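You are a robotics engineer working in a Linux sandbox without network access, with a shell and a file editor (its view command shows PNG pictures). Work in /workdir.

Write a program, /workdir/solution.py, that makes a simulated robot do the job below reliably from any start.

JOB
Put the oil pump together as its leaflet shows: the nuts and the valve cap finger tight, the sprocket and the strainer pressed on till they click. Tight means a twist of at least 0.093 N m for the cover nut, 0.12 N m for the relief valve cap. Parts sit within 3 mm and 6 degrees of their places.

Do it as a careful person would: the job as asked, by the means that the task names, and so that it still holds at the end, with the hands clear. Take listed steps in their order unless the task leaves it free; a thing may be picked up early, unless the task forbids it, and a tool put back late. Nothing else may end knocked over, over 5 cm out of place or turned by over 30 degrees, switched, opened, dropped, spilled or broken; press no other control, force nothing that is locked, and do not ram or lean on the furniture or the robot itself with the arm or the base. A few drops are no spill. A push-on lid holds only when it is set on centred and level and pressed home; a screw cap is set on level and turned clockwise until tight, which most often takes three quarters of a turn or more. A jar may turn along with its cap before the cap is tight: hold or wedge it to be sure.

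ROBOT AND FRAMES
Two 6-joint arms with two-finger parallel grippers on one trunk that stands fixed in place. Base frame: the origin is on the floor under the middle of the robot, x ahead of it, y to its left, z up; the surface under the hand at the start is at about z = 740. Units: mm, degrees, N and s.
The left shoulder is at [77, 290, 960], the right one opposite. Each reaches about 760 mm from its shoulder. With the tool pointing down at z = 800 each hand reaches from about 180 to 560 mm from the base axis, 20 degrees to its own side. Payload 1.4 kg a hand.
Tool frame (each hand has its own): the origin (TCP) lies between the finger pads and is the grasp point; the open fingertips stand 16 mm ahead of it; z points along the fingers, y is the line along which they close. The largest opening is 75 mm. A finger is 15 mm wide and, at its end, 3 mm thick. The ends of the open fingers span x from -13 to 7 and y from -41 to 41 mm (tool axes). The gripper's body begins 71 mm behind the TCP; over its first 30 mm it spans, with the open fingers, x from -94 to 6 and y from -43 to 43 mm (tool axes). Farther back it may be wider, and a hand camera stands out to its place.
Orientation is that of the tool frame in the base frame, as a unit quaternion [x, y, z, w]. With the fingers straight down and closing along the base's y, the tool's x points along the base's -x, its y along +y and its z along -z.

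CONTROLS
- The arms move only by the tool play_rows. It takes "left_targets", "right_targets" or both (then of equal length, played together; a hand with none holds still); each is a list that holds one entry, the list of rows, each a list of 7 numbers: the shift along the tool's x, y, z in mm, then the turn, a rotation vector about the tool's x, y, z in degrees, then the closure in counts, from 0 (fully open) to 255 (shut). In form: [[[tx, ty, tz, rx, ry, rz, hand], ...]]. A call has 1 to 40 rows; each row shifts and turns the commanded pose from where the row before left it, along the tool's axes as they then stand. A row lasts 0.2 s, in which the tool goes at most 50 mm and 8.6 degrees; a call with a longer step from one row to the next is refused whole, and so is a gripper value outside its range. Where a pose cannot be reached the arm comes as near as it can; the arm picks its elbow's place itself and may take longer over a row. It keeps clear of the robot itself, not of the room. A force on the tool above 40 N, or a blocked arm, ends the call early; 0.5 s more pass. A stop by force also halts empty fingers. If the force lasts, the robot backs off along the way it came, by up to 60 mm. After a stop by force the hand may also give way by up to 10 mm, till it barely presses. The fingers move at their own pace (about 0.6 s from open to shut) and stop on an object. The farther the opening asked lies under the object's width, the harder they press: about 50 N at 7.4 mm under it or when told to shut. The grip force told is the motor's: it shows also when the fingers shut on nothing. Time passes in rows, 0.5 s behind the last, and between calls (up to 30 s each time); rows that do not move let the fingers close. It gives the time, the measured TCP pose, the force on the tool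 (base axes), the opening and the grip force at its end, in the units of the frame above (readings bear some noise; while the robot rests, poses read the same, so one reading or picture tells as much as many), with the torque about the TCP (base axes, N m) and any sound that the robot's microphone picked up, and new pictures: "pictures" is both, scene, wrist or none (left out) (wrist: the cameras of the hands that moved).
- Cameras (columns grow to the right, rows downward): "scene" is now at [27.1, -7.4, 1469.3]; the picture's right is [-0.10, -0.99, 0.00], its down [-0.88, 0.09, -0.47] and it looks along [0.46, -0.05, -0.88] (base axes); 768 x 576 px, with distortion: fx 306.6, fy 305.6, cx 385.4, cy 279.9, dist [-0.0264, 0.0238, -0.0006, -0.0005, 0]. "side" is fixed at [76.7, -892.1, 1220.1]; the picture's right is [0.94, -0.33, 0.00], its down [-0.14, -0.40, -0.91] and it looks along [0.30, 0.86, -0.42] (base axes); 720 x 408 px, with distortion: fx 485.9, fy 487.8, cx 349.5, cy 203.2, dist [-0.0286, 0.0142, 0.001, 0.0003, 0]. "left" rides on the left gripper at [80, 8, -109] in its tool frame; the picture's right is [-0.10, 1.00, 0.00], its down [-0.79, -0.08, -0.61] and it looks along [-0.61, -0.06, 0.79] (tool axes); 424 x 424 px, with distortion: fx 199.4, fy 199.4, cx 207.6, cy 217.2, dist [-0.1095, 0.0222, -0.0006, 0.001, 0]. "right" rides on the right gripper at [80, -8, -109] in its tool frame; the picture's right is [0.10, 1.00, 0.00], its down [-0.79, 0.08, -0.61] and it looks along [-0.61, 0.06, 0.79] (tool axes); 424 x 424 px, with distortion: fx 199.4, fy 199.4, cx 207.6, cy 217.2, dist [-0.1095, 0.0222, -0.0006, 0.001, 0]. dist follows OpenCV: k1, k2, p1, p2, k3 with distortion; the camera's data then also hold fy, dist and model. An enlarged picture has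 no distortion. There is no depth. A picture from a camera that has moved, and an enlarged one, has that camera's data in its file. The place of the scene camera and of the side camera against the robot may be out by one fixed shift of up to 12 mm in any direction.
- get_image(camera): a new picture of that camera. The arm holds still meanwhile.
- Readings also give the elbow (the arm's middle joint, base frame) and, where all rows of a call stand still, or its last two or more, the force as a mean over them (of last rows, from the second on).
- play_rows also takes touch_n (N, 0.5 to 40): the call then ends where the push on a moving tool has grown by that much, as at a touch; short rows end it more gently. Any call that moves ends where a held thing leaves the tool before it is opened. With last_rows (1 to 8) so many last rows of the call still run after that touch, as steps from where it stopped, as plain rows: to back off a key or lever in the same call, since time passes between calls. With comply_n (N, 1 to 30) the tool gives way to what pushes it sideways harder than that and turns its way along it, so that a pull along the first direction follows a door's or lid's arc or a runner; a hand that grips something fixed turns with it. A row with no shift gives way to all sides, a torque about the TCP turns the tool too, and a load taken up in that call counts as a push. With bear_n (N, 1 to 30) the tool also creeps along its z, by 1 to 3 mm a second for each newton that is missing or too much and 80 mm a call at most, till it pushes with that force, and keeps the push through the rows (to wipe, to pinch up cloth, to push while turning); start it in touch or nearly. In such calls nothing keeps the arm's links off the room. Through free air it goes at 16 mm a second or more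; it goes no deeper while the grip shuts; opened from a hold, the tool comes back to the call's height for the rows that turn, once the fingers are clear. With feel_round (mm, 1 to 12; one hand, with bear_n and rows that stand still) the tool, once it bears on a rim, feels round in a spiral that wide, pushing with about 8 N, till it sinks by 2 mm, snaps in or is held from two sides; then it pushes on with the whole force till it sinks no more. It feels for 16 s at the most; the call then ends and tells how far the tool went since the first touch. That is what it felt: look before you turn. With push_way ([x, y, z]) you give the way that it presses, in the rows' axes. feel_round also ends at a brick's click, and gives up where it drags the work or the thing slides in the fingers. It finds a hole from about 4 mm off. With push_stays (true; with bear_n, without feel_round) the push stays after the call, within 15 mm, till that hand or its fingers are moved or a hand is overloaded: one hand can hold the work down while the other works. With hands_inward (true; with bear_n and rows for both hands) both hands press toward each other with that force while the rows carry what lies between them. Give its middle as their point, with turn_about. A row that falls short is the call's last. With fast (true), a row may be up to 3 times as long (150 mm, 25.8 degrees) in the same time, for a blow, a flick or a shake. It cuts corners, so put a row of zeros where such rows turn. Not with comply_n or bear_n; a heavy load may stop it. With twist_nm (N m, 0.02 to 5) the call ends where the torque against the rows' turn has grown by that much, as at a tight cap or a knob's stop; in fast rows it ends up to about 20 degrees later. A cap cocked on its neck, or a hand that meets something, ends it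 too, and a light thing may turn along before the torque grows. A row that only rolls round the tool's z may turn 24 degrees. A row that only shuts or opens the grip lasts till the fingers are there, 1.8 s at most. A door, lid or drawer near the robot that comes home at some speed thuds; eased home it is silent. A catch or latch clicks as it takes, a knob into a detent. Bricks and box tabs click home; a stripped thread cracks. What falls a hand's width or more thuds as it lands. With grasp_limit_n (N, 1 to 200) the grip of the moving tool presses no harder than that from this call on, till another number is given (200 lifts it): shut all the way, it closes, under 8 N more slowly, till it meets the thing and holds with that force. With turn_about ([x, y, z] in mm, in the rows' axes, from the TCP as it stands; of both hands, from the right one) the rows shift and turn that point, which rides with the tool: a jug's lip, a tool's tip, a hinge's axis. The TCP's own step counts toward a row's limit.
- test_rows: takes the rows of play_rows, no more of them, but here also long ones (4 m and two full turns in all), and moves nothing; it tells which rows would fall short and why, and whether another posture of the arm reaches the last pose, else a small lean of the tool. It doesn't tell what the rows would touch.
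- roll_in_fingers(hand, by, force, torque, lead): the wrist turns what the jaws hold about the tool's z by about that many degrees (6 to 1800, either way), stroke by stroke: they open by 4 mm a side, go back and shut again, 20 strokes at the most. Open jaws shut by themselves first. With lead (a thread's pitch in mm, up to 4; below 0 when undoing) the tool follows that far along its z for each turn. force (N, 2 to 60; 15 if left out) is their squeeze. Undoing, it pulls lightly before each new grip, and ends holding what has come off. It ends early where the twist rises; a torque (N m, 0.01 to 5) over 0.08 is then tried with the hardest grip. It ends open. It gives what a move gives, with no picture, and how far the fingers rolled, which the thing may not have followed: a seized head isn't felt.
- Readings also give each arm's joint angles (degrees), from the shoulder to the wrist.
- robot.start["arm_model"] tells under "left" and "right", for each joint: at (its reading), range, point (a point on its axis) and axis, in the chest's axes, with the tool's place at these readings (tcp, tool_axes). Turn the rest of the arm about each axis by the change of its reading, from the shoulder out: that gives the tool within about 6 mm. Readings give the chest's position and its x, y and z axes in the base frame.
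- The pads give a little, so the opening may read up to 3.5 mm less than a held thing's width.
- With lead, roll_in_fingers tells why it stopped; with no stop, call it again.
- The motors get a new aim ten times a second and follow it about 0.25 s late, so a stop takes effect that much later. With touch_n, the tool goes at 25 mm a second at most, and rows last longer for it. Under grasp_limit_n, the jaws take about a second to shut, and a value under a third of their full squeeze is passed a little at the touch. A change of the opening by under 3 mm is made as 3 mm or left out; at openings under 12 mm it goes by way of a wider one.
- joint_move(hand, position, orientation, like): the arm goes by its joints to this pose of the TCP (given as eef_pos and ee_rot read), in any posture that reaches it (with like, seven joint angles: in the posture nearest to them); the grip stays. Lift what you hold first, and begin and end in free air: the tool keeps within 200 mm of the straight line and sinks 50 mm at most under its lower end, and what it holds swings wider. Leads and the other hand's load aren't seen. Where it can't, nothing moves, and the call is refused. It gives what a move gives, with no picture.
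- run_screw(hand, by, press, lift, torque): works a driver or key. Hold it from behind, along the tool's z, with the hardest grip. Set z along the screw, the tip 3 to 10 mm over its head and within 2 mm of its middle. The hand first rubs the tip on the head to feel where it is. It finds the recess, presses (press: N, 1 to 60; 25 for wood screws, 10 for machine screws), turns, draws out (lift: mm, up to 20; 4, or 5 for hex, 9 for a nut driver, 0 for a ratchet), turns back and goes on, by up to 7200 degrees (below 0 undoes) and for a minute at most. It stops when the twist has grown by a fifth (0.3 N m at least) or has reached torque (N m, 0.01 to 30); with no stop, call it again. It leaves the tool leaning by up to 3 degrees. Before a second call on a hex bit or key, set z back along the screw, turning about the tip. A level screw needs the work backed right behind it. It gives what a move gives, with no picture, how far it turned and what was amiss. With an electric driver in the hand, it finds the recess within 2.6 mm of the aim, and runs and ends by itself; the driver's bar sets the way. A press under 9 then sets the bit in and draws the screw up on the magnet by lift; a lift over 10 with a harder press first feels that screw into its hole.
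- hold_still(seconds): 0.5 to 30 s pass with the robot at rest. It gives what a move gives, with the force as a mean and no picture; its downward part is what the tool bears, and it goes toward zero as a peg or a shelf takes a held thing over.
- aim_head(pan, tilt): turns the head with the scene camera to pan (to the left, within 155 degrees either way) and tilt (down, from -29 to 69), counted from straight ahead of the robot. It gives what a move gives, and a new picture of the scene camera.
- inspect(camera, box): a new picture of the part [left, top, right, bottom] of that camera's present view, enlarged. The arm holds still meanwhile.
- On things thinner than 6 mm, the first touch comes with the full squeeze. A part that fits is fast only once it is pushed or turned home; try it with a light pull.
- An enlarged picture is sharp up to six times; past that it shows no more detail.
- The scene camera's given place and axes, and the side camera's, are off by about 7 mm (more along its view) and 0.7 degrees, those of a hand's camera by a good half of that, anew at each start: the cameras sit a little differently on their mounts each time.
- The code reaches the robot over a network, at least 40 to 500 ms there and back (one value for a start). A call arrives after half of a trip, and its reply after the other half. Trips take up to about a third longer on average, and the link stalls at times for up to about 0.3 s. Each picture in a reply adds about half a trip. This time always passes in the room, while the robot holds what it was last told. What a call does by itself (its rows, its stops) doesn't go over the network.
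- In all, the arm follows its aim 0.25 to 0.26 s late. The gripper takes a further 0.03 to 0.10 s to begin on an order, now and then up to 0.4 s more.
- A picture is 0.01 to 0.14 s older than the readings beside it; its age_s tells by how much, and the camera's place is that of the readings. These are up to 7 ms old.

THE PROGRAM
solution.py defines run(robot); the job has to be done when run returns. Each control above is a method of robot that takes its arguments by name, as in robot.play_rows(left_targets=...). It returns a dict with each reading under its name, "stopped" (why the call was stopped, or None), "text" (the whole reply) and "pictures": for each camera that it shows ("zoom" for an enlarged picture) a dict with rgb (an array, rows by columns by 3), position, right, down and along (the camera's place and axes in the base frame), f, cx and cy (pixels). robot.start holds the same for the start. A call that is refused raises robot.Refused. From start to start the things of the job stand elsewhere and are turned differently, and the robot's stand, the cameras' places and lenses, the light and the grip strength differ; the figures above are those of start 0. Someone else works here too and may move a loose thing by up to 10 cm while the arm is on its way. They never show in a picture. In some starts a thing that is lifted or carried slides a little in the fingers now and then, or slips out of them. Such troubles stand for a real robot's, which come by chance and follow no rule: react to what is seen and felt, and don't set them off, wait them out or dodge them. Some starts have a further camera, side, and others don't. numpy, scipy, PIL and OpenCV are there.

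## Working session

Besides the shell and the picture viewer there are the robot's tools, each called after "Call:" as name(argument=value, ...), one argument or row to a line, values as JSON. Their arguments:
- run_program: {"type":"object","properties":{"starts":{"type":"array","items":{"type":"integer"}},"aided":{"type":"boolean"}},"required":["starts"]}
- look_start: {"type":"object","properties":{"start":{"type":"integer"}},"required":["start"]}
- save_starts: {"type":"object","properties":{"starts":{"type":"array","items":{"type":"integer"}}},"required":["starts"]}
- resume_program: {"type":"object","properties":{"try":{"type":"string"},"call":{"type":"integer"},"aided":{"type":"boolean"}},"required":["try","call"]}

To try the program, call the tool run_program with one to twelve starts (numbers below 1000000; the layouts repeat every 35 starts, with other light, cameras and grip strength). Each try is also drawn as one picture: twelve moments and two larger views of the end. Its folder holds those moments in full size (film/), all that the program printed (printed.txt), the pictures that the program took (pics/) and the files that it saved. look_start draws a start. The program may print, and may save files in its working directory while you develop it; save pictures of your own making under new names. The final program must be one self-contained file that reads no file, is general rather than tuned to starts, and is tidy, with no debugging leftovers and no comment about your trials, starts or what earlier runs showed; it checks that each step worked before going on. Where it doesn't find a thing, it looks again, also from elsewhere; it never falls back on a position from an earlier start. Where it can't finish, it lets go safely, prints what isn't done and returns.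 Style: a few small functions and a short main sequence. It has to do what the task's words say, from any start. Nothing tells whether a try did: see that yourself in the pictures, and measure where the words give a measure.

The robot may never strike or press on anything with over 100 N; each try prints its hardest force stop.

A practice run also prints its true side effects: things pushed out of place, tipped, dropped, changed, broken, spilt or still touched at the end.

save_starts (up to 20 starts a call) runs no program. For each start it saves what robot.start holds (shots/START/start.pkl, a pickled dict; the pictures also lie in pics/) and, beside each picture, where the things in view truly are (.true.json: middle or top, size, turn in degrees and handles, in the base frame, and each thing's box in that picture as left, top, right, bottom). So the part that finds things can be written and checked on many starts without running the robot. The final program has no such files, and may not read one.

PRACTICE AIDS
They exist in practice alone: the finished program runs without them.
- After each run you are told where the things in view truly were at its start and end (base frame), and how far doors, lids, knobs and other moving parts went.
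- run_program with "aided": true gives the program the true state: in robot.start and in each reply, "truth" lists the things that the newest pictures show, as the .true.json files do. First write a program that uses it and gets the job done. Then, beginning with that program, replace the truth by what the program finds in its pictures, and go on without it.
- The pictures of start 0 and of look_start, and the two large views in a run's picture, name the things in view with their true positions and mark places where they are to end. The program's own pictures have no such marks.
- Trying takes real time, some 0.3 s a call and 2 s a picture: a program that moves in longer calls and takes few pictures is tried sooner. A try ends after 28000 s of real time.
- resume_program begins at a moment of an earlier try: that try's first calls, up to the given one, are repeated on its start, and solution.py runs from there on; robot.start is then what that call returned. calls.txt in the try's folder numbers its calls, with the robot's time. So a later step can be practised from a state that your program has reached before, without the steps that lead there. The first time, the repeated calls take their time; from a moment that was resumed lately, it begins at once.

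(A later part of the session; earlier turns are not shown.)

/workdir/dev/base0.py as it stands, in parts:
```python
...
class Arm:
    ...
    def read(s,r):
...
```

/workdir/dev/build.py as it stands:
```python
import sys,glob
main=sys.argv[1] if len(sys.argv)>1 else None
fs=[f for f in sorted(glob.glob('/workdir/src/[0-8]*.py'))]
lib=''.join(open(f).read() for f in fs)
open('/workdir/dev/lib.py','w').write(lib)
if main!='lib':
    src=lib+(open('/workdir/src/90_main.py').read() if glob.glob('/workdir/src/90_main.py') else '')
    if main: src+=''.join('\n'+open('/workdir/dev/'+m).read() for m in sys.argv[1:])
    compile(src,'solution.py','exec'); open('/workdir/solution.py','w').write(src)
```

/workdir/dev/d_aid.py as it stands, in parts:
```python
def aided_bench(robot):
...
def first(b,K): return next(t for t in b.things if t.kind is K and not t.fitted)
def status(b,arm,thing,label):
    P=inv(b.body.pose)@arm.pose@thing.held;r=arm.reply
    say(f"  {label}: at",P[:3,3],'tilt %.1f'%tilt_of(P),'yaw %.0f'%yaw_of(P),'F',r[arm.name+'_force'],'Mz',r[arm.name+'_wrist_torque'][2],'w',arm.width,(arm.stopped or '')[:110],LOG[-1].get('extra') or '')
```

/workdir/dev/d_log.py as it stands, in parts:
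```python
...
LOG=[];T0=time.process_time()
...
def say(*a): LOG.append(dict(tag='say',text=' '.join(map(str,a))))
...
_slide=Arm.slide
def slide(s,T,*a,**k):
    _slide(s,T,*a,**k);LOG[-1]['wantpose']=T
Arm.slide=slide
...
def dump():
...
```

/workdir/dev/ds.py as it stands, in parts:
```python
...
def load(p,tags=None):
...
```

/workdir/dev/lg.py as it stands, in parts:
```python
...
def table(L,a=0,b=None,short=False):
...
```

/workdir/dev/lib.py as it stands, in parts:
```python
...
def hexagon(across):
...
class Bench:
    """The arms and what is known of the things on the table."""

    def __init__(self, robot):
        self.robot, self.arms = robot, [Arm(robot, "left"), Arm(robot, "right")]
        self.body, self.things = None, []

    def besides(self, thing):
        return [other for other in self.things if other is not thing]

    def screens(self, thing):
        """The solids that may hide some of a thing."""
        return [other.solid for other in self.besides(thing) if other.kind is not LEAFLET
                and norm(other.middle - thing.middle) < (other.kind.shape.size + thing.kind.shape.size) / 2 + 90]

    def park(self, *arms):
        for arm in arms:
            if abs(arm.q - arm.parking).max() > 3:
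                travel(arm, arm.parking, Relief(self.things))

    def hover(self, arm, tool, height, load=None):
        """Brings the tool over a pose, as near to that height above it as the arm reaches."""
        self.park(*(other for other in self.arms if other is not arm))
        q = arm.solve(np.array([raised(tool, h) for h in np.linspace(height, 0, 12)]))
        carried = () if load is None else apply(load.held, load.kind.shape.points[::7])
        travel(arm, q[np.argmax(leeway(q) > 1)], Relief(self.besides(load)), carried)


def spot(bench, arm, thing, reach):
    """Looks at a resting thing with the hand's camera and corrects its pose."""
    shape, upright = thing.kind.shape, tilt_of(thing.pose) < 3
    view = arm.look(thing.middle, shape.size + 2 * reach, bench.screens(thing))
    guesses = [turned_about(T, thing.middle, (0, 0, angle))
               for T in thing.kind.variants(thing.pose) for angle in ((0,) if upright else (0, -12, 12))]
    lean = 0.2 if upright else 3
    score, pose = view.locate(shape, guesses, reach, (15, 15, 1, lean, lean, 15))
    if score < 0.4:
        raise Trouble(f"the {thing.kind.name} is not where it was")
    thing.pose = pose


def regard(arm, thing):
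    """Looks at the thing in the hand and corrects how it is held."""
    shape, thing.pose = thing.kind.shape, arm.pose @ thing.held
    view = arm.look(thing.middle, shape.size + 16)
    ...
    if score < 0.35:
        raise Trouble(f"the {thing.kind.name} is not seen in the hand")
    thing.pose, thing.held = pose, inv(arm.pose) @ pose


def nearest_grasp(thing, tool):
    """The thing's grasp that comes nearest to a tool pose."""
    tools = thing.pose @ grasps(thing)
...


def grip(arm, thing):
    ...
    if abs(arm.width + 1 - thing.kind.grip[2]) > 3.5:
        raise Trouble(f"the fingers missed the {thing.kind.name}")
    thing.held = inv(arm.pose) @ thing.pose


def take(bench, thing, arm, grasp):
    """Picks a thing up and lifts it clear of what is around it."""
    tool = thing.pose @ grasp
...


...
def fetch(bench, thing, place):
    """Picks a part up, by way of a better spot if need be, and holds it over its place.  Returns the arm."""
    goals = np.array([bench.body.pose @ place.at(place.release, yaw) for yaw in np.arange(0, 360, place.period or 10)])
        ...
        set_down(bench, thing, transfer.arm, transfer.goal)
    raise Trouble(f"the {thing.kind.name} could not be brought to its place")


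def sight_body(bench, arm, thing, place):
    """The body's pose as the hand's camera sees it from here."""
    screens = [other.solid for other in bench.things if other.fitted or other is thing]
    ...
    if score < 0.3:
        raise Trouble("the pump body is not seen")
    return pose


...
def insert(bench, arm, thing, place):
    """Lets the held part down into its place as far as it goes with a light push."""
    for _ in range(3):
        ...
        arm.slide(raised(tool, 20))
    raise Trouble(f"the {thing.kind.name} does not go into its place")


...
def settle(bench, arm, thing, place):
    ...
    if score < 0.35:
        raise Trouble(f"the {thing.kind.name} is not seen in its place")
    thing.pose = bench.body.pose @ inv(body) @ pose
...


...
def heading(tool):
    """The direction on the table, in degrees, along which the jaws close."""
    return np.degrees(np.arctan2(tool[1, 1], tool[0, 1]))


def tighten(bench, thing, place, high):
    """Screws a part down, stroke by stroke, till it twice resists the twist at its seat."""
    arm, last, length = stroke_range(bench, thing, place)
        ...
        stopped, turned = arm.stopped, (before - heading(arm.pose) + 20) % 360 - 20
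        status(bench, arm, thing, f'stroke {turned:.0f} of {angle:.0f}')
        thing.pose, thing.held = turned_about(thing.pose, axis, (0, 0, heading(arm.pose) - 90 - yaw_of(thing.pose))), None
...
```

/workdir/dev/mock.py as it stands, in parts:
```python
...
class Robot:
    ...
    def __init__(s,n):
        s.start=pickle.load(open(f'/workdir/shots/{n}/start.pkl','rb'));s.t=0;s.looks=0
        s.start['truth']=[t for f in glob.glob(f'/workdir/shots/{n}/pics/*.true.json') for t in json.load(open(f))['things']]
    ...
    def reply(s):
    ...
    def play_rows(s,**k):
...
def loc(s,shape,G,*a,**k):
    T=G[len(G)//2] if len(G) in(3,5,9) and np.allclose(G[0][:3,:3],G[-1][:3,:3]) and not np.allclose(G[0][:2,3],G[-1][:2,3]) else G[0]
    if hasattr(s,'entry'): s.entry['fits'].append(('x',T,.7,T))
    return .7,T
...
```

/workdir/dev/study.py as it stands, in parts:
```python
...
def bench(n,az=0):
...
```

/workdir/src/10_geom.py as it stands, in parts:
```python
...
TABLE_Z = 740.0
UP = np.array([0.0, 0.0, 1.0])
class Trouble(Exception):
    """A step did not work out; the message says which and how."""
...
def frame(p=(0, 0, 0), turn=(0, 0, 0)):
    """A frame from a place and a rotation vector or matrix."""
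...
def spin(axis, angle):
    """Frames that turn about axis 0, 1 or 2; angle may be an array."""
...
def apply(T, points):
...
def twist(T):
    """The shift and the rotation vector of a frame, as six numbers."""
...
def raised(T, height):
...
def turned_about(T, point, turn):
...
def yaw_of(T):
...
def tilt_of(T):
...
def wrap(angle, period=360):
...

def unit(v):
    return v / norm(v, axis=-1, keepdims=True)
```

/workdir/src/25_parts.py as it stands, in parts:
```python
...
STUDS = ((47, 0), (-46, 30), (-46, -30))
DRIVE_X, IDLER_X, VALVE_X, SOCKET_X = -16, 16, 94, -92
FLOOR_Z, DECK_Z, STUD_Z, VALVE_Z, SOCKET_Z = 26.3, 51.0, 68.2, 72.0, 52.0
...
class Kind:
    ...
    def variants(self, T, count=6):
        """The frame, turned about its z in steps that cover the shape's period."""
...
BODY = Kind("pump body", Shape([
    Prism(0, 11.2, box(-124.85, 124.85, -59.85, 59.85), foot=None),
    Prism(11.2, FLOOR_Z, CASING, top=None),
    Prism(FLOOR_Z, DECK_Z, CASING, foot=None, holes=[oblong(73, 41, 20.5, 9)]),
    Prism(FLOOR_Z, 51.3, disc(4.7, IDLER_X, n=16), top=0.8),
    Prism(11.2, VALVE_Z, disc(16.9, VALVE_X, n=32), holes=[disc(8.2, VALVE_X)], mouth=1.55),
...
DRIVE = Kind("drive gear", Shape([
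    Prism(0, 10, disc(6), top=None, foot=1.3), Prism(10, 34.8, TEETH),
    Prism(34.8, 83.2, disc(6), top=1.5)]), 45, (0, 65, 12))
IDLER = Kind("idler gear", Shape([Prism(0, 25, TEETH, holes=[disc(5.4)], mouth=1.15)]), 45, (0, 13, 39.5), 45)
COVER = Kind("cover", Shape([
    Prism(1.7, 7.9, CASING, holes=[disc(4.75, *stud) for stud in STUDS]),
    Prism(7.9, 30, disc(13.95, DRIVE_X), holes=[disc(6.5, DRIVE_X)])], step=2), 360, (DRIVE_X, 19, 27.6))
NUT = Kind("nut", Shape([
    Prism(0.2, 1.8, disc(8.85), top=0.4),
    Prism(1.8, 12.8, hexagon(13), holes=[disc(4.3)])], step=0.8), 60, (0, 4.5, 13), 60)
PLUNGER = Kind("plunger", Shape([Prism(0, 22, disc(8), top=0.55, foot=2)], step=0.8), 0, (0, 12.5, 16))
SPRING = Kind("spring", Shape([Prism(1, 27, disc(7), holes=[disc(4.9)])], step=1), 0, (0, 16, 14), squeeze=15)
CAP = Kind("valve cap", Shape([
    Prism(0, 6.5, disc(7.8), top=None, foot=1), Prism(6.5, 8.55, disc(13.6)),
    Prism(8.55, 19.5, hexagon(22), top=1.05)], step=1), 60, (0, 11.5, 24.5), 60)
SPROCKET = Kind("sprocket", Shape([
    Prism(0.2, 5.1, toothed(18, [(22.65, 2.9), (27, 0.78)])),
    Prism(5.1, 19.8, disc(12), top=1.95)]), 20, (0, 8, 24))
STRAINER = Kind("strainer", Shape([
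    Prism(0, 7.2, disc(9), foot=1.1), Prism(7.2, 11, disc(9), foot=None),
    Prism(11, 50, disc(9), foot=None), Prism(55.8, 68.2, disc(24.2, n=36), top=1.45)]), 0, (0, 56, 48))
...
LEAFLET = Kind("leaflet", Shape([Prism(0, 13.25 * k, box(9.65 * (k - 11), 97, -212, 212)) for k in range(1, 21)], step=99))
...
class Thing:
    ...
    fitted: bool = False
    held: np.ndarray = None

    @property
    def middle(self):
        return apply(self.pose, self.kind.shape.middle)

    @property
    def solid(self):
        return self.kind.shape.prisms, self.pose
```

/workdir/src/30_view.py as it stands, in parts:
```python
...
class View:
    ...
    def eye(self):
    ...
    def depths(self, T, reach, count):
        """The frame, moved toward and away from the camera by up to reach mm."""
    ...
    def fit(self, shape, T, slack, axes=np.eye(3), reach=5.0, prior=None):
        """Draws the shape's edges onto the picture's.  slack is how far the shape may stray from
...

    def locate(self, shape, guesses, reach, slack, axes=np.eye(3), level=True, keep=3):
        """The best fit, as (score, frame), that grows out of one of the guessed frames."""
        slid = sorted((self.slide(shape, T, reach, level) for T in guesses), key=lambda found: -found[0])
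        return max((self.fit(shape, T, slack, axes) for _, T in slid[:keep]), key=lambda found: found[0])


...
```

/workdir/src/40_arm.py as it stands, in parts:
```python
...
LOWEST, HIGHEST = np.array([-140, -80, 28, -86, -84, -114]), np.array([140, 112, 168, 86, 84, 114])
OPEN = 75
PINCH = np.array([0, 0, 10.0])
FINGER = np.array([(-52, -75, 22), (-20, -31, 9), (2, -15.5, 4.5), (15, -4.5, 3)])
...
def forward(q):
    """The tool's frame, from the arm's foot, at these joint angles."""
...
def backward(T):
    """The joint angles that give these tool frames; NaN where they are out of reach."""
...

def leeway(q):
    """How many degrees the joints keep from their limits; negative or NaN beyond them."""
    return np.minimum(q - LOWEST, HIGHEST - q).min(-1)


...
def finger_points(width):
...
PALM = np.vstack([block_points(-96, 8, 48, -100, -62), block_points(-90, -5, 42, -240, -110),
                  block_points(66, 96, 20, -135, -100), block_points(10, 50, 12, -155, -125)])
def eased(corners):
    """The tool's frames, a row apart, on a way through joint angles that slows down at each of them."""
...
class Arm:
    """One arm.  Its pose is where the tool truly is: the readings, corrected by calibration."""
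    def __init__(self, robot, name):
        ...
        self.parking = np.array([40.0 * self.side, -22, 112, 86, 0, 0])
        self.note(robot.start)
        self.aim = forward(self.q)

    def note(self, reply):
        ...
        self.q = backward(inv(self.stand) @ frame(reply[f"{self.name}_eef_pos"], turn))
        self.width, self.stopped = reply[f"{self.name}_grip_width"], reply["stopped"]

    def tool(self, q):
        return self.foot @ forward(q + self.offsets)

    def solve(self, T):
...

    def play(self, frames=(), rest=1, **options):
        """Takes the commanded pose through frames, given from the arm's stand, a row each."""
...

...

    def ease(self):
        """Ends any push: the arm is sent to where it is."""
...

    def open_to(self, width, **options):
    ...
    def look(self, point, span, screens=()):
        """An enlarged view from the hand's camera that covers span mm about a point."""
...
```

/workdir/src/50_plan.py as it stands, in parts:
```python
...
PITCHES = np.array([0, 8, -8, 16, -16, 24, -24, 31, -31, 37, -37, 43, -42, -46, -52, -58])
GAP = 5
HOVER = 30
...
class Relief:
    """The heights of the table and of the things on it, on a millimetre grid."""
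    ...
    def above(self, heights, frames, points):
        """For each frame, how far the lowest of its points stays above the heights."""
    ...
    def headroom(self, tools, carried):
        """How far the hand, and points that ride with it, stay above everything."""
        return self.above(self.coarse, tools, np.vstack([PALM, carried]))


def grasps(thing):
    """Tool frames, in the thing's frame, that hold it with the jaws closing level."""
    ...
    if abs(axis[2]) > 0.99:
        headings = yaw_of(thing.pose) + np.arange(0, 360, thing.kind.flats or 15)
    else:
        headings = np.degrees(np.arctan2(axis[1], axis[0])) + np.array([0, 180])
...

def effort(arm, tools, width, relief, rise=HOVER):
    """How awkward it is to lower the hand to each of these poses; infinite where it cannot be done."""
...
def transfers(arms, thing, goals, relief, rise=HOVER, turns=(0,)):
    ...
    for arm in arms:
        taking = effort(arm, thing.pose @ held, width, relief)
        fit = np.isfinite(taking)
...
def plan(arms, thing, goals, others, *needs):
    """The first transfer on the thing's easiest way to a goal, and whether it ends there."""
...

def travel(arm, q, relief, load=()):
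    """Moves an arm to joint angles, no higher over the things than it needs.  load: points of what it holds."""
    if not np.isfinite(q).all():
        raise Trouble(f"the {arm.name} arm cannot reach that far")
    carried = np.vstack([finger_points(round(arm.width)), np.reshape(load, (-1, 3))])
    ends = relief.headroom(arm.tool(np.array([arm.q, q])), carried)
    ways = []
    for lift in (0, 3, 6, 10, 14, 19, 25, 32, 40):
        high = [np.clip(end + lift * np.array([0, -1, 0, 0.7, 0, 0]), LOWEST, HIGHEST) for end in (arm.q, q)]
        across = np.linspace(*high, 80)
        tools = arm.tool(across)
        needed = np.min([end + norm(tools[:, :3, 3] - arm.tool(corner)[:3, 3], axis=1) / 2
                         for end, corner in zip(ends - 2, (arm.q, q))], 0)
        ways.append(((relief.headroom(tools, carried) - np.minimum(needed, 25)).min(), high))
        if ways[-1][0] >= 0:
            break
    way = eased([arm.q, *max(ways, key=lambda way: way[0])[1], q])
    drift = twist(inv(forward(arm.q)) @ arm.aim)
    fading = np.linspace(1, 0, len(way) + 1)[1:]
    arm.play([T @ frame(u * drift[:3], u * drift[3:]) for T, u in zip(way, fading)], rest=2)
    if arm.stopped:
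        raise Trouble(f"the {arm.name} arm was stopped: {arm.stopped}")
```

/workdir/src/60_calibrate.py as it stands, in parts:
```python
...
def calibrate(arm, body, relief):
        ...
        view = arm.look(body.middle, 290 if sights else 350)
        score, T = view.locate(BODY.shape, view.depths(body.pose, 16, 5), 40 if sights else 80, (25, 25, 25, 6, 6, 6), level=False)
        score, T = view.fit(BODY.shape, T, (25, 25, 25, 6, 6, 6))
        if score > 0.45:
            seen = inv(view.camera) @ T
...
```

```bash
cd /workdir; python3 - <<'E'
import re
def sub(f,a,b):
    s=open('src/'+f).read();assert s.count(a)==1,(f,a,s.count(a));open('src/'+f,'w').write(s.replace(a,b))
# geometry
sub('10_geom.py','''def unit(v):''','''def matched(goal, T, period=0):
    """The goal, turned about its z to come nearest to a frame; by whole periods, if it has one."""
    yaw = yaw_of(inv(goal) @ T)
    return goal @ spin(2, yaw - wrap(yaw, period) if period else yaw)


def unit(v):''')
sub('25_parts.py','mouth=1.15)]), 45, (0, 13, 39.5), 45)','mouth=1.15)]), 45, (0, 13, 38.5), 22.5)')
sub('25_parts.py','hexagon(22), top=1.05)], step=1), 60, (0, 11.5, 24.5), 60)','hexagon(22)[::-1, ::-1], top=1.05)], step=1), 60, (0, 11.5, 22.5), 60)')
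sub('30_view.py','''    def locate(self, shape, guesses, reach, slack, axes=np.eye(3), level=True, keep=3):
        """The best fit, as (score, frame), that grows out of one of the guessed frames."""
        slid = sorted((self.slide(shape, T, reach, level) for T in guesses), key=lambda found: -found[0])
        return max((self.fit(shape, T, slack, axes) for _, T in slid[:keep]), key=lambda found: found[0])
''','''    def locate(self, shape, guesses, reach, slack, axes=np.eye(3), level=True, keep=3, rough=0):
        """The best fit, as (score, frame), that grows out of one of the guessed frames.
        With rough, a first fit reaches for edges that are so many pixels away."""
        slid = sorted((self.slide(shape, T, reach, level) for T in guesses), key=lambda found: -found[0])
        slid = [self.fit(shape, T, slack, axes, rough)[1] if rough else T for _, T in slid[:keep]]
        return max((self.fit(shape, T, slack, axes) for T in slid), key=lambda found: found[0])
''')
sub('60_calibrate.py','''        score, T = view.locate(BODY.shape, view.depths(body.pose, 16, 5), 40 if sights else 80, (25, 25, 25, 6, 6, 6), level=False)
        score, T = view.fit(BODY.shape, T, (25, 25, 25, 6, 6, 6))
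''','''        guesses = [turned_about(T, body.middle, (0, 0, yaw)) for T in view.depths(body.pose, 20, 3) for yaw in (-4, 0, 4)]
        score, T = view.locate(BODY.shape, guesses, 80, (25, 25, 25, 6, 6, 6), level=False, rough=25)
''')
sub('60_calibrate.py','if score > 0.45:','if score > 0.48:')
# arm
sub('40_arm.py','''OPEN = 75
''','''STIFFNESS = np.array([1400, 1400, 1400, 175, 175, 175])  # N mm per degree
OPEN = 75
''')
sub('40_arm.py','''def leeway(q):
    """How many degrees the joints keep from their limits; negative or NaN beyond them."""
    return np.minimum(q - LOWEST, HIGHEST - q).min(-1)
''','''def camera_room(q):
    """How many mm the hand's camera has to spare beside the arm's own foot."""
    x, y, z = np.moveaxis(forward(q)[..., :3, :] @ (80, 0, -109, 1), -1, 0)
    return np.sqrt(x * x + y * y + np.maximum(z, 0) ** 2) - 102


def leeway(q):
    """About how many degrees the joints keep from where they cannot go; negative or NaN beyond that."""
    return np.minimum(np.minimum(q - LOWEST, HIGHEST - q).min(-1), camera_room(q) / 3)
''')
sub('40_arm.py','''        self.note(robot.start)
''','''        self.clicked = False
        self.note(robot.start)
''')
sub('40_arm.py','''reply["stopped"]

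''','''reply["stopped"]
        self.clicked |= any(sound in str(reply.get("heard")) for sound in ("snap", "click"))

''')
s=open('src/40_arm.py').read()
a=s.index('    def play(self');b=s.index('    def ease(self')
s=s[:a]+'''    @property
    def lag(self):
        """How far the tool stays above its command: a measure of how hard it rests on something."""
        return apply(forward(self.q), PINCH)[2] - apply(self.aim, PINCH)[2]

    def play(self, frames=(), rest=1, **options):
        """Takes the commanded pose through frames, given from the arm's stand, a row each."""
        frames = [self.aim, *self.reachable(frames)]
        rows = [twist(inv(a) @ b) for a, b in zip(frames, frames[1:])] + [np.zeros(6)] * rest
        for first in range(0, len(rows), 40):
            targets = [[*map(float, row), self.closure] for row in rows[first:first + 40]]
            self.note(self.robot.play_rows(**{f"{self.name}_targets": [targets]}, **options))
            if self.stopped:
                break
        self.aim = forward(self.q) if self.stopped else frames[-1]

    def reachable(self, solution):
        if not np.isfinite(solution).all():
            raise Trouble(f"the {self.name} arm cannot reach that far")
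        return solution

    def slide(self, T, step=8.0, point=PINCH):
        """Moves the command by the way from where the tool is to a pose, which also makes up for
        friction and load.  point is the place in the tool frame that matters most."""
        want, now = forward(self.reachable(self.solve(T))), forward(self.q)
        shift = apply(want, point) - apply(now, point)
        turn = twist(want @ inv(now))[3:]
        turn *= norm(turn) > 0.7
        count = 2 + int(max(norm(shift) / step, norm(turn) / 5))
        self.play([frame(u * shift) @ turned_about(self.aim, apply(self.aim, point), u * turn)
                   for u in np.arange(1, count + 1) / count])

    def rise(self, height):
        self.slide(raised(self.pose, height))

    def descend(self, T, heights, point=PINCH):
        """Lowers the tool over a pose by stations; each makes up for what the one before missed."""
        for height in heights:
            self.slide(raised(T, height), point=point)

    def wiggle(self, radius, turn):
        """Circles the command round where it is, turning it to and fro."""
        u = np.linspace(0, 1, 33)[1:]
        self.play([frame(size * radius * np.array([np.cos(a), np.sin(a), 0]))
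                   @ turned_about(self.aim, apply(self.aim, PINCH), (0, 0, size * turn * np.sin(a / 2)))
                   for a, size in zip(8 * np.pi * u, np.sin(np.pi * u))])

    def swing(self, axis, angle, sink=0, **options):
        """Turns the tool about the upright line through a point."""
        now, shares = forward(self.q), np.linspace(0, 1, int(abs(angle) / 8) + 2)[1:]
        frames = forward(self.solve(np.array([turned_about(self.pose, axis, (0, 0, angle * u)) for u in shares])))
        frames[:, :3, :3] = self.aim[:3, :3] @ now[:3, :3].T @ frames[:, :3, :3]
        frames[:, :3, 3] += self.aim[:3, 3] - now[:3, 3] - sink * UP
        self.play(frames, **options)

    def push(self, T, point, force):
        """Pushes straight down with a point of the tool that is held up at the pose T: each joint
        is commanded beyond that pose by as much as it gives under the force."""
        q = self.solve(T)
        levers = (self.tool(q + 0.01 * np.eye(6)) - self.tool(q))[:, 2] @ (*point, 1) / np.radians(0.01)
        beyond = np.clip(q - force * levers / STIFFNESS, LOWEST, HIGHEST)
        self.play(forward(np.linspace(backward(self.aim), beyond, 4 + int(abs(backward(self.aim) - beyond).max() / 2))[1:]), 3)

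'''+s[b:]
open('src/40_arm.py','w').write(s)
# planning
sub('50_plan.py','''        """How far the hand, and points that ride with it, stay above everything."""
        return self.above(self.coarse, tools, np.vstack([PALM, carried]))
''','''        """How far the hand, and points that ride with it, stay above everything, low things unseen included."""
        return self.above(np.maximum(self.coarse, TABLE_Z + 30), tools, np.vstack([PALM, carried]))
''')
sub('50_plan.py','''        headings = yaw_of(thing.pose) + np.arange(0, 360, thing.kind.flats or 15)
''','''        flats = thing.kind.flats or 15
        headings = yaw_of(thing.pose) + np.add.outer(np.arange(0, 360, flats), (0, -15, 15) if flats == 60 else (0,)).ravel()
''')
sub('50_plan.py','''def effort(arm''','''def askew(kind, grasp):
    """By how many degrees the jaws stand off the thing's flats in these grasps."""
    closing = np.degrees(np.arctan2(grasp[..., 1, 1], grasp[..., 0, 1]))
    return wrap(closing - 90, kind.flats) if kind.flats else 0 * closing


def effort(arm''')
sub('50_plan.py','taking = effort(arm, thing.pose @ held, width, relief)','taking = effort(arm, thing.pose @ held, width, relief) + abs(askew(thing.kind, held)) / 4')
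s=open('src/50_plan.py').read()
a=s.index('def travel(')
s=s[:a]+'''def travel(arm, q, relief, load=()):
    """Moves an arm to joint angles, no higher over the things than it needs.  load: points of what it holds."""
    ends = np.array([arm.q, arm.reachable(q)])
    carried = np.vstack([finger_points(round(arm.width)), np.reshape(load, (-1, 3))])
    places, rooms = arm.tool(ends)[:, None, :3, 3], relief.headroom(arm.tool(ends), carried)[:, None]
    ways = []
    for lift, out in sorted(product((0, 3, 6, 10, 14, 19, 25, 32, 40), (0, 10, 22)), key=sum):
        high = np.clip(ends + (0, -lift, -out, 0.7 * (lift + out), 0, 0), LOWEST, HIGHEST)
        across = np.linspace(*high, 80)
        tools = arm.tool(across)
        needed = np.minimum((rooms - 2 + norm(tools[:, :3, 3] - places, axis=2) / 2).min(0), 25)
        ways.append((min((relief.headroom(tools, carried) - needed).min(), camera_room(across).min()), high))
        if ways[-1][0] >= 0:
            break
    way = eased([arm.q, *max(ways, key=lambda way: way[0])[1], q])
    drift = twist(inv(forward(arm.q)) @ arm.aim)
    fading = np.linspace(1, 0, len(way) + 1)[1:]
    arm.play([T @ frame(u * drift[:3], u * drift[3:]) for T, u in zip(way, fading)], rest=2)
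    if arm.stopped or abs(arm.q - q).max() > 5:
        raise Trouble(f"the {arm.name} arm did not arrive: {arm.stopped or 'it was held up'}")
'''
open('src/50_plan.py','w').write(s)
E
cat > src/70_skills.py <<'E'


# ---------------------------------------------------------------- handling

class Bench:
    """The arms and what is known of the things on the table."""

    def __init__(self, robot):
        self.robot, self.arms = robot, [Arm(robot, "left"), Arm(robot, "right")]
        self.body, self.things = None, []

    def besides(self, thing):
        return [other for other in self.things if other is not thing]

    def screens(self, thing):
        """The solids that may hide some of a thing."""
        return [other.solid for other in self.besides(thing) if other.kind is not LEAFLET
                and norm(other.middle - thing.middle) < (other.kind.shape.size + thing.kind.shape.size) / 2 + 90]

    def park(self, *arms):
        for arm in arms:
            if abs(arm.q - arm.parking).max() > 3:
                travel(arm, arm.parking, Relief(self.things))

    def hover(self, arm, tool, height):
        """Brings the tool over a pose, as near to that height above it as the arm reaches."""
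        self.park(*(other for other in self.arms if other is not arm))
        q = arm.solve(np.array([raised(tool, h) for h in np.linspace(height, height / 4, 10)]))
        if not (leeway(q) > 0).any():
            raise Trouble(f"the {arm.name} arm cannot reach that far")
        carried = apply(arm.load.held, arm.load.kind.shape.points[::7]) if arm.load else ()
        travel(arm, q[np.argmax(leeway(q) > 0)], Relief(self.besides(arm.load)), carried)


def end_on(view, T, shape):
    """Whether a long shape is seen along its axis, which hides how it leans."""
    return shape.size > 60 and abs(unit(view.eye - apply(T, shape.middle)) @ T[:3, 2]) > 0.955


def spot(bench, arm, thing, reach):
    """Looks at a resting thing with the hand's camera and corrects its pose."""
    shape, upright = thing.kind.shape, tilt_of(thing.pose) < 3
    view = arm.look(thing.middle, shape.size + 2 * reach, bench.screens(thing))
    fixed = not upright and end_on(view, thing.pose, shape)
    guesses = [turned_about(T, thing.middle, (0, 0, angle))
               for T in thing.kind.variants(thing.pose) for angle in ((0,) if upright or reach < 20 else (0, -12, 12))]
    lean = 0.2 if upright or fixed else 3
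    score, pose = view.locate(shape, guesses, reach, (15, 15, 1, lean, lean, 0.2 if fixed else 15))
    if score < 0.36:
        raise Trouble(f"the {thing.kind.name} is not where it was")
    thing.pose = pose


def regard(arm):
    """Looks at the thing in the hand and corrects how it is held."""
    thing = arm.load
    shape, thing.pose = thing.kind.shape, arm.pose @ thing.held
    view = arm.look(thing.middle, shape.size + 16)
    lean = 0.1 if end_on(view, thing.pose, shape) else 3
    slack, axes = (3, 1, 1, min(lean, 1), lean, lean), arm.pose[:3, :3]
    score, pose = view.locate(shape, view.depths(thing.pose, 4, 3), 6, slack, axes, level=False)
    if score < 0.45:
        slid = [turned_about(T, apply(arm.pose, PINCH), angle * axes[:, 1])
                for T in view.depths(thing.pose, 8, 5) for angle in (0, -7, 7, -15, 15)]
        second = view.locate(shape, slid, 12, slack, axes, level=False)
        score, pose = second if second[0] > score + 0.05 else (score, pose)
    if score < 0.33 or arm.width < 4:
        raise Trouble(f"the {thing.kind.name} is not seen in the hand")
    thing.pose, thing.held = pose, inv(arm.pose) @ pose


def nearest_grasp(thing, tool):
    """The thing's grasp that comes nearest to a tool pose."""
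    tools = thing.pose @ grasps(thing)
    return tools[np.argmax((tools[:, :3, :3] * tool[:3, :3]).sum((1, 2)))]


def grip(arm, thing):
    """Shuts the jaws on a thing, which centres it and lays it flat against the pads."""
    x, z, width = thing.kind.grip
    arm.open_to(0, grasp_limit_n=thing.kind.squeeze)
    if abs(arm.width + 1 - width) > 3.5:
        raise Trouble(f"the fingers missed the {thing.kind.name}")
    held = inv(arm.pose) @ thing.pose
    point, axis = apply(held, (x, 0, z)), held[:3, 2]
    held = frame((0, -point[1], 0)) @ turned_about(held, point, np.degrees(np.cross(axis, unit(axis * (1, 0, 1)))))
    arm.load, thing.held = thing, held @ spin(2, askew(thing.kind, inv(held)))


def release(arm):
    """Lets go of the held thing where it is."""
    arm.load.pose, arm.load = arm.pose @ arm.load.held, None
    arm.ease()
    arm.open_to(arm.width + 2 * GAP + 1)


def close_in(arm, tool, heights):
    """Lowers the open jaws to a grasp."""
    arm.descend(tool, heights)
    if norm(apply(arm.pose, PINCH) - apply(tool, PINCH)) > 2.2:
        arm.slide(tool)
    if norm(apply(arm.pose, PINCH) - apply(tool, PINCH)) > 5:
        raise Trouble(f"something is in the way of the {arm.name} hand")


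def take(bench, thing, arm, grasp):
    """Picks a thing up and lifts it clear of what is around it."""
    tool = thing.pose @ grasp
    arm.open_to(thing.kind.grip[2] + 2 * GAP)
    bench.hover(arm, tool, HOVER)
    spot(bench, arm, thing, 10)
    close_in(arm, nearest_grasp(thing, tool), (18, 8, 0))
    grip(arm, thing)
    thing.origin, relief = thing.pose, Relief(bench.besides(thing))
    arm.rise(HOVER - min(relief.above(relief.fine, thing.pose, thing.kind.shape.points), 0))
    regard(arm)


def feed(arm, goal, mouth=np.inf):
    """Lowers the held thing to a pose, or till it rests on something.  Above the height
    mouth it is steered over that pose.  Returns by how much it misses the pose."""
    held, rests = arm.load.held, 0
    for _ in range(24):
        pose = arm.pose @ held
        miss, steered, resting = (pose - goal)[:3, 3], pose[2, 3] > mouth - 3, arm.lag > 7
        rests += resting
        if arm.stopped or rests > 4 or (miss[2] < 1 or resting) and not (steered and norm(miss[:2]) > 0.7):
            break
        step = 0 if resting else np.clip(miss[2], 0, 6 if steered else 10)
        arm.slide(raised(raised(goal, miss[2]) if steered else pose, -step) @ inv(held), 3, held[:3, 3])
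    return (arm.pose @ held - goal)[:3, 3]


def set_down(bench, arm, goal):
    """Puts the held thing down at a pose."""
    tool = goal @ inv(arm.load.held)
    bench.hover(arm, tool, HOVER)
    arm.descend(tool, (15, 7))
    feed(arm, raised(goal, -8))
    thing = arm.load
    release(arm)
    arm.rise(HOVER)
    thing.pose = goal


# ---------------------------------------------------------------- assembling

TWIST = 0.2


@dataclass(eq=False)
class Place:
    """Where on the body a part goes.  The heights are those of the part's foot: where it first comes
    near anything, where it goes in, as far as the hand takes it, and home.  It fits every period degrees
    from yaw (0: anyhow).  It is screwed home if it has a thread's lead, and pressed home if it clicks."""
    kind: Kind
    x: float
    y: float
    clear: float
    mouth: float
    release: float
    home: float
    period: float = 0
    yaw: float = 0
    lead: float = 0
    clicks: bool = False
    part: Thing = None
    fast: bool = False

    def at(self, z, yaw=0):
        return frame((self.x, self.y, z), (0, 0, self.yaw + yaw))


def fetch(bench, thing, place):
    """Picks a part up, by way of a better spot if need be, and holds it over its place.  Returns the arm."""
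    goals = np.array([bench.body.pose @ place.at(place.release, yaw) for yaw in np.arange(0, 360, place.period or 10)])
    rise = max(place.clear, DECK_Z) + 20 - place.release
    needs = bench.besides(thing), rise, (0, -40, -80) if place.lead else (0,)
    for _ in range(3):
        transfer, _ = plan(bench.arms, thing, goals, *needs)
        bench.hover(transfer.arm, thing.pose @ transfer.grasp, 100)
        spot(bench, transfer.arm, thing, 25)
        transfer, final = plan(bench.arms, thing, goals, *needs)
        arm = transfer.arm
        take(bench, thing, arm, transfer.grasp)
        goal = matched(transfer.goal, transfer.goal @ transfer.grasp @ thing.held, place.period * final)
        if final:
            bench.hover(arm, goal @ inv(thing.held), rise)
            return arm
        set_down(bench, arm, goal)
    raise Trouble(f"the {thing.kind.name} could not be brought to its place")


def sight_body(bench, arm, place):
    """The body's pose as the hand's camera sees it from here."""
    screens = [other.solid for other in bench.things if other.fitted or other is arm.load]
    view = arm.look(apply(bench.body.pose, (0.8 * place.x, place.y, DECK_Z)), 190, screens)
    score, pose = view.locate(BODY.shape, [bench.body.pose], 6, (2, 2, 2, 0.2, 0.2, 0.2), level=False)
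    if score < 0.3:
        raise Trouble("the pump body is not seen")
    return pose


def aim(bench, arm, place):
    """The pose, as the hand's camera sees it from here, in which the held part stands on the body's level 0."""
    regard(arm)
    return matched(sight_body(bench, arm, place) @ place.at(0), arm.load.pose, place.period)


def start_thread(bench, arm):
    """Gives the held part its first turn, while it rests on its thread."""
    axis, angles = (arm.pose @ arm.load.held)[:3, 3], np.arange(10, 181, 10)
    tools = np.array([turned_about(arm.pose, axis, (0, 0, -angle)) for angle in angles])
    relief = Relief(bench.besides(arm.load))
    free = np.cumprod((leeway(arm.solve(tools)) > 2) & (relief.above(relief.coarse, tools, PALM) > 0)).astype(bool)
    if free.any():
        arm.swing(axis, -angles[free][-1], 2, twist_nm=TWIST)


def insert(bench, arm, place):
    """Lets the held part down into its place as far as it goes with a light push."""
    thing, relief = arm.load, Relief(bench.besides(arm.load))
    for _ in range(3):
        for heights in (14, 9), (4,):
            base = aim(bench, arm, place)
            arm.descend(raised(base, place.clear) @ inv(thing.held), heights, thing.held[:3, 3])
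        lowest = 2 - relief.above(relief.fine, base @ inv(thing.held), finger_points(round(arm.width + 2)))
        depth = max(place.release, lowest)
        over = 6 * (lowest < place.release - 2 and (place.home == place.release or place.lead > 0))
        goal = raised(base, depth - over)
        miss = feed(arm, goal, base[2, 3] + place.mouth)
        status(bench, arm, f'fed {miss} over {over}')
        for radius in 3, 5:
            if miss[2] - over > 2.5:
                arm.wiggle(radius, radius * 1.5 * (place.period > 0))
                miss = feed(arm, goal)
                status(bench, arm, f'wiggled {miss}')
        if place.lead and miss[2] - over <= 2.5 and norm(miss[:2]) < 1.5:
            start_thread(bench, arm)
            miss = (arm.pose @ thing.held - goal)[:3, 3]
            status(bench, arm, f'started {miss}')
        if miss[2] - over <= 2.5 and norm(miss[:2]) < (2.5 if place.lead else 4) and depth < place.mouth:
            return
        arm.ease()
        arm.slide(matched(raised(base, place.clear + 20), arm.pose @ thing.held, place.period) @ inv(thing.held))
        if place.lead:
            arm.swing(base[:3, 3], wrap(yaw_of(thing.pose) - yaw_of(arm.pose @ thing.held) - 90) + 90)
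    raise Trouble(f"the {thing.kind.name} does not go into its place")


def press(arm):
    """Presses the held part straight down, ever harder.  Returns whether it clicked."""
    tool, arm.clicked = arm.pose, False
    point = apply(arm.load.held, (0, 0, arm.load.kind.grip[1]))
    for force in (4, 7, 11, 15, 19, 23, 27, 31, 35):
        arm.push(raised(tool, apply(arm.pose, point)[2] - apply(tool, point)[2]), point, force)
        status(B[0], arm, f'push {force}')
        if arm.clicked or arm.stopped:
            break
    return arm.clicked


def put_in(bench, thing, place):
    """Brings a loose part to its place and leaves it there."""
    arm = fetch(bench, thing, place)
    insert(bench, arm, place)
    place.fast = place.clicks and press(arm)
    release(arm)
    place.part, thing.fitted = thing, True
    thing.pose = matched(bench.body.pose @ place.at(place.home), thing.pose)
    arm.rise(HOVER)
    return arm


def settle(bench, arm, place):
    """Looks how the part sits in its place.  Returns how far it is above home."""
    thing, body = place.part, sight_body(bench, arm, place)
    shape, yaw = thing.kind.shape, yaw_of(inv(body @ place.at(0)) @ thing.pose)
    top = max(place.release, min(place.mouth, place.home + 25)) + 2
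    guesses = [T for z in np.arange(place.home, top, 3) for T in thing.kind.variants(body @ place.at(z, yaw), 3)]
    middle = apply(body @ place.at((place.home + top) / 2), shape.middle)
    view = arm.look(middle, shape.size + 10 + top - place.home, bench.screens(thing))
    score, pose = view.locate(shape, guesses, 1.5, (0.3, 0.3, 3, 1, 1, 8), level=False)
    if thing.kind in (PLUNGER, SPRING):
        say('  bore', score, (inv(body) @ pose)[:3, 3])
        return 0
    if score < 0.35:
        place.part, thing.fitted = None, False
        raise Trouble(f"the {thing.kind.name} is not seen in its place")
    thing.pose = bench.body.pose @ inv(body) @ pose
    return (inv(body) @ pose)[2, 3] - place.home


def station(bench, place, lengths):
    """The arm, and its grasp on the part at home, that suit best for turning the part to that
    grasp through one of the lengths, in degrees.  Returns these three."""
    home, step = Thing(place.kind, bench.body.pose @ place.at(place.home)), 10
    tools = home.pose @ spin(2, np.arange(0, 360, step))[:, None] @ grasps(home)[:len(PITCHES)]
    relief, best = Relief(bench.besides(place.part)), (np.inf,)
    for arm in bench.arms:
        efforts = effort(arm, tools, place.kind.grip[2], relief)
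        for length in lengths:
            costs = np.max([np.roll(efforts, -k, 0) for k in range(length // step + 1)], 0) + 400 / max(length, 60)
            if costs.min() < best[0]:
                best = costs.min(), arm, tools[np.unravel_index(costs.argmin(), costs.shape)], length
    if best[0] == np.inf:
        raise Trouble(f"no way was found to reach the {place.kind.name} in its place")
    return best[1:]


def heading(tool):
    """The direction on the table, in degrees, along which the jaws close."""
    return np.degrees(np.arctan2(tool[1, 1], tool[0, 1]))


def tighten(bench, place, high):
    """Screws a part down, stroke by stroke, till it twice resists the twist at its seat."""
    arm, last, length = station(bench, place, (60, 120, 180))
    thing, axis, tight = place.part, (bench.body.pose @ place.at(0))[:3, 3], 0
    opening = thing.kind.grip[2] + 2 * GAP + 2
    arm.open_to(opening)
    for stroke in range(int(2 * 360 * (place.mouth - place.home) / place.lead / length)):
        angle = (yaw_of(thing.pose) + 90 - heading(last) - 8) % 60 + 8 + (length - 60) * (not tight)
        start = raised(turned_about(last, axis, (0, 0, angle)), high)
        if stroke:
            arm.swing(axis, angle - (heading(arm.pose) - heading(last) + 60) % 360 + 60)
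        else:
            bench.hover(arm, start, HOVER)
        close_in(arm, start, (0,) if stroke else (16, 6, 0))
        grip(arm, thing)
        before = heading(arm.pose)
        arm.swing(axis, -angle, 4 * (place.home + high > place.release - 1), twist_nm=TWIST)
        stopped, turned = arm.stopped, (before - heading(arm.pose) + 20) % 360 - 20
        status(bench, arm, f'stroke {turned:.0f} of {angle:.0f}')
        thing.pose, arm.load = turned_about(thing.pose, axis, (0, 0, heading(arm.pose) - 90 - yaw_of(thing.pose))), None
        arm.open_to(opening)
        high = settle(bench, arm, place) if stopped or stroke % 2 else high - place.lead * turned / 360
        tight = tight + 1 if stopped and high < 1.5 else 0
        if tight == 2:
            break
    arm.rise(HOVER)
    return tight == 2


def press_again(bench, place, high):
    """Takes a new hold of a part that has not clicked and presses it.  Returns whether it clicked."""
    arm, tool, _ = station(bench, place, (0,))
    arm.open_to(place.kind.grip[2] + 2 * GAP)
    bench.hover(arm, raised(tool, high), HOVER)
    close_in(arm, raised(tool, high), (16, 6, 0))
    grip(arm, place.part)
    clicked = press(arm)
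    release(arm)
    arm.rise(HOVER)
    return clicked


def mount(bench, place):
    """Puts a part in its place, unless one is there, and makes sure that it is home."""
    if place.part:
        arm, tool, _ = station(bench, place, (0,))
        bench.hover(arm, tool, HOVER + 10)
    else:
        arm = put_in(bench, bench.loose(place.kind), place)
    high = settle(bench, arm, place)
    if place.lead:
        place.fast = tighten(bench, place, high)
    elif place.clicks:
        place.fast = place.fast or press_again(bench, place, high)
    else:
        place.fast = high < 2.5
    if not place.fast:
        raise Trouble(f"the {place.kind.name} is not home")


def leaflet():
    """The places, in the order in which they are filled."""
    return [Place(DRIVE, DRIVE_X, 0, 41.3, FLOOR_Z, 16.2, 16.2),
            Place(IDLER, IDLER_X, 0, 51.3, 51.3, 40, FLOOR_Z, period=45),
            Place(COVER, 0, 0, 99.5, 66.5, 52, 52, period=360),
            *(Place(NUT, *stud, STUD_Z, STUD_Z, 67, 60.5, lead=1.25) for stud in STUDS),
            Place(PLUNGER, VALVE_X, 0, VALVE_Z, VALVE_Z, 62, 16),
            Place(SPRING, VALVE_X, 0, 71, 71, 58, 38),
            Place(CAP, VALVE_X, 0, VALVE_Z, VALVE_Z, 70.5, 66, lead=1.5),
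            Place(SPROCKET, DRIVE_X, 0, 99.5, 99.5, 89, 83.3, clicks=True),
            Place(STRAINER, SOCKET_X, 0, SOCKET_Z, SOCKET_Z, 39, 32, clicks=True)]
E
python3 - <<'E'
def sub(f,a,b):
    s=open('/workdir/'+f).read();assert s.count(a)==1,(f,a,s.count(a));open('/workdir/'+f,'w').write(s.replace(a,b))
sub('src/40_arm.py','        self.clicked = False\n','        self.load, self.clicked = None, False\n')
sub('src/25_parts.py','    held: np.ndarray = None\n','    held: np.ndarray = None\n    origin: np.ndarray = None\n')
sub('dev/d_aid.py','''def status(b,arm,thing,label):
    P=''','''Bench.loose=first
def status(b,arm,label):
    thing=arm.load;P=''')
sub('dev/d_aid.py',"'Mz',r[arm.name+'_wrist_torque'][2],'w',arm.width,(arm.stopped or '')[:110],LOG[-1].get('extra') or '')","'Mz',r[arm.name+'_wrist_torque'][2],'w',arm.width,'lag %.1f'%arm.lag,(arm.stopped or '')[:40],r.get('heard') or '')")
sub('dev/d_log.py',"    _slide(s,T,*a,**k);LOG","    _slide(s,T,*a,**k);LOG[-1]['point']=a[1] if len(a)>1 else k.get('point',PINCH);LOG")
E
cat > dev/d_e3.py <<'E'
_settle=settle
def settle(b,arm,place):
    h=_settle(b,arm,place);say('  seen %.2f'%[e for e in LOG if e['tag']=='look'][-1]['fits'][0][2],'high %.1f'%h,twist(inv(b.body.pose)@place.part.pose));return h
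B=[]
def run(robot):
  try:
    b=aided_bench(robot);x=round(b.body.pose[0,3]);B.append(b);PL=leaflet();names=dict(zip('DIC123PSVKR',PL))
    for c in EXP.get(x,'DIC123PSVKR'):
        place=names[c]
        if c=='I' and PL[0].part: place.yaw=22.5-yaw_of(inv(b.body.pose)@PL[0].part.pose)
        try: say('>>',place.kind.name,'t',max(a.reply['time_s'] for a in b.arms));mount(b,place)
        except StopIteration: say('none')
        except Trouble as e:
            say('TROUBLE',e)
            for a in b.arms:
                if abs(a.q-a.parking).max()>5:
                    a.ease()
                    if a.load and a.width>4 and not a.load.fitted: t=a.load;a.rise(20);set_down(b,a,t.origin)
                    else: a.load=None;a.open_to(min(a.width+10,75));a.rise(30)
    b.park(*b.arms)
  except (Trouble,robot.Refused) as e: say('TROUBLE',e)
  except Exception: say(traceback.format_exc()[-900:])
  finally: dump()
EXP={491:'RPSV',340:'PSVRDK',431:'DIC12R',460:'DICKR3',487:'DC1KR',452:'DICKR2',411:'DIC3KR',402:'PSVRDI'}
E
cd dev; export OPENBLAS_NUM_THREADS=1; python3 build.py lib; python3 build.py d_log.py d_aid.py d_e3.py; sed -i 's/        s.start=pickle/        s.start=pickle/' mock.py; python3 mock.py 28 13 19 32 0 29 30 8 2>&1 | cut -c1-300 | tail -50
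```

```text
cpu 3 calls 44 looks 25
start 28 time 145 looks 27
cpu 7 calls 229 looks 72
start 13 time 628 looks 76
   TROUBLE the fingers missed the spring
   TROUBLE the valve cap is not home
   TROUBLE no way was found to bring the strainer to its place
   TROUBLE the sprocket is not home
cpu 12 calls 253 looks 94
start 19 time 675 looks 97
   TROUBLE the strainer is not home
cpu 16 calls 155 looks 61
start 32 time 398 looks 64
   TROUBLE the sprocket is not home
cpu 21 calls 266 looks 82
start 0 time 687 looks 85
   TROUBLE the sprocket is not home
   TROUBLE the strainer is not home
cpu 25 calls 157 looks 61
start 29 time 417 looks 64
   TROUBLE the sprocket is not home
cpu 31 calls 308 looks 95
start 30 time 814 looks 98
   TROUBLE the sprocket is not home
   TROUBLE the strainer is not home
cpu 36 calls 124 looks 52
start 8 time 353 looks 56
   TROUBLE no way was found to bring the plunger to its place
```

```bash
cd /workdir/dev; export OPENBLAS_NUM_THREADS=1; V=1 python3 mock.py 28 8 2>&1 | cut -c1-400 | tail -40
```

```text
cpu 3 calls 44 looks 25
start 28 time 145 looks 27
   left cal [39.4 16.7  4.8  2.   0.5  8.5 15.  12.5] off [ 6.7 -1.1  4.4 -7.8  0.8 -4.3] mag 1.0992 mount [  3.6   2.3 -10.9]
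   right cal [24.2 17.6  5.8  6.8  8.7 14.9 13.2 13.7] off [  6.2   0.4  11.  -13.5   4.6  -4.4] mag 1.1024 mount [  4.2  -2.  -10.6]
   >> strainer t 89.80000000000001
   plan strainer right final=True cost 4.9 lean 31>31 q [-17.  31.  87.  30.  -3.  -3.] [39. 48. 59. 47.  2.  4.] 0.0s
   plan strainer right final=True cost 4.9 lean 31>31 q [-17.  31.  87.  30.  -3.  -3.] [39. 48. 59. 47.  2.  4.] 0.0s
cpu 7 calls 109 looks 50
start 8 time 307 looks 54
   left cal [22.8 14.2  4.   1.1 10.5 12.  15.8 18.8] off [  4.8  -0.4   9.4 -10.4   6.4  -6.6] mag 1.0982 mount [  4.6   0.9 -10.6]
   right cal [27.2 18.2  6.5  3.1  3.  10.8 19.3 16.3] off [ 9.6  8.1 -2.7 -2.3 -2.5  0.1] mag 1.1503 mount [ 11.6   0.4 -17.3]
   >> plunger t 101.39999999999999
   TROUBLE no way was found to bring the plunger to its place
   >> spring t 101.39999999999999
   plan spring right final=True cost 1.1 lean 0>0 q [ 39.  12. 140.  24.   2. -46.] [ 43.  26. 100.  51.   2.  81.] 0.1s
   plan spring right final=True cost 1.1 lean 0>0 q [ 39.  12. 140.  24.   2. -46.] [ 43.  26. 100.  51.   2.  81.] 0.1s
   >> valve cap t 141.59999999999994
   plan valve cap right final=False cost 25.1 lean 43>43 q [-46.  39. 131.  50. -10.  13.] [ -3.  57.  79.  45. -41.  85.] 0.3s
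   plan valve cap right final=False cost 25.1 lean 43>43 q [-46.  39. 131.  50. -10.  13.] [ -3.  57.  79.  45. -41.  85.] 0.3s
   plan valve cap right final=True cost 1.2 lean 8>8 q [ 16.  51.  70.  49.   0. -14.] [ 51.  25.  98.  48.  -3. -40.] 0.2s
   plan valve cap right final=True cost 1.2 lean 8>8 q [ 16.  51.  70.  49.   0. -14.] [ 51.  25.  98.  48.  -3. -40.] 0.2s
   >> strainer t 253.99999999999972
   plan strainer right final=True cost 9.3 lean 16>58 q [14. 55. 66. 71. -4. 22.] [ 30.  29. 109. -15. -24. -17.] 0.0s
   plan strainer right final=True cost 9.3 lean 16>58 q [14. 55. 66. 71. -4. 22.] [ 30.  29. 109. -15. -24. -17.] 0.0s
```

```bash
cd /workdir/dev; export OPENBLAS_NUM_THREADS=1; sed -i "s/say(traceback.format_exc()\[-900:\])/say('Trace',traceback.format_exc()[-600:])/" d_e3.py; python3 - <<'E'
s=open('mock.py').read()
s=s.replace("    if hasattr(s,'entry'): s.entry","    if k.get('rough'): T=G[4]\n    if hasattr(s,'entry'): s.entry")
open('mock.py','w').write(s)
E
python3 build.py d_log.py d_aid.py d_e3.py; python3 mock.py 28 8 32 2>&1 | cut -c1-400 | tail -40
```

```text
cpu 1 calls 44 looks 25
start 28 time 145 looks 27
   Trace                    ~~~~~^^^^^
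  File "/workdir/solution.py", line 1124, in press
    arm.push(raised(tool, apply(arm.pose, point)[2] - apply(tool, point)[2]), point, force)
    ~~~~~~~~^^^^^^^^^^^^^^^^^^^^^^^^^^^^^^^^^^^^^^^^^^^^^^^^^^^^^^^^^^^^^^^^^^^^^^^^^^^^^^^
  File "/workdir/solution.py", line 619, in push
    self.play(forward(np.linspace(backward(self.aim), beyond, 4 + int(abs(backward(self.aim) - beyond).max() / 2))[1:]), 3)
                                                                  ~~~^^^^^^^^^^^^^^^^^^^^^^^^^^^^^^^^^^^^^^^^^^^^
ValueError: cannot convert float NaN to integer

cpu 4 calls 203 looks 73
start 8 time 591 looks 77
   TROUBLE the valve cap is not home
   Trace                    ~~~~~^^^^^
  File "/workdir/solution.py", line 1124, in press
    arm.push(raised(tool, apply(arm.pose, point)[2] - apply(tool, point)[2]), point, force)
    ~~~~~~~~^^^^^^^^^^^^^^^^^^^^^^^^^^^^^^^^^^^^^^^^^^^^^^^^^^^^^^^^^^^^^^^^^^^^^^^^^^^^^^^
  File "/workdir/solution.py", line 619, in push
    self.play(forward(np.linspace(backward(self.aim), beyond, 4 + int(abs(backward(self.aim) - beyond).max() / 2))[1:]), 3)
                                                                  ~~~^^^^^^^^^^^^^^^^^^^^^^^^^^^^^^^^^^^^^^^^^^^^
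ValueError: cannot convert float NaN to integer

cpu 7 calls 108 looks 52
start 32 time 282 looks 55
   Trace                    ~~~~~^^^^^
  File "/workdir/solution.py", line 1124, in press
    arm.push(raised(tool, apply(arm.pose, point)[2] - apply(tool, point)[2]), point, force)
    ~~~~~~~~^^^^^^^^^^^^^^^^^^^^^^^^^^^^^^^^^^^^^^^^^^^^^^^^^^^^^^^^^^^^^^^^^^^^^^^^^^^^^^^
  File "/workdir/solution.py", line 619, in push
    self.play(forward(np.linspace(backward(self.aim), beyond, 4 + int(abs(backward(self.aim) - beyond).max() / 2))[1:]), 3)
                                                                  ~~~^^^^^^^^^^^^^^^^^^^^^^^^^^^^^^^^^^^^^^^^^^^^
ValueError: cannot convert float NaN to integer
```

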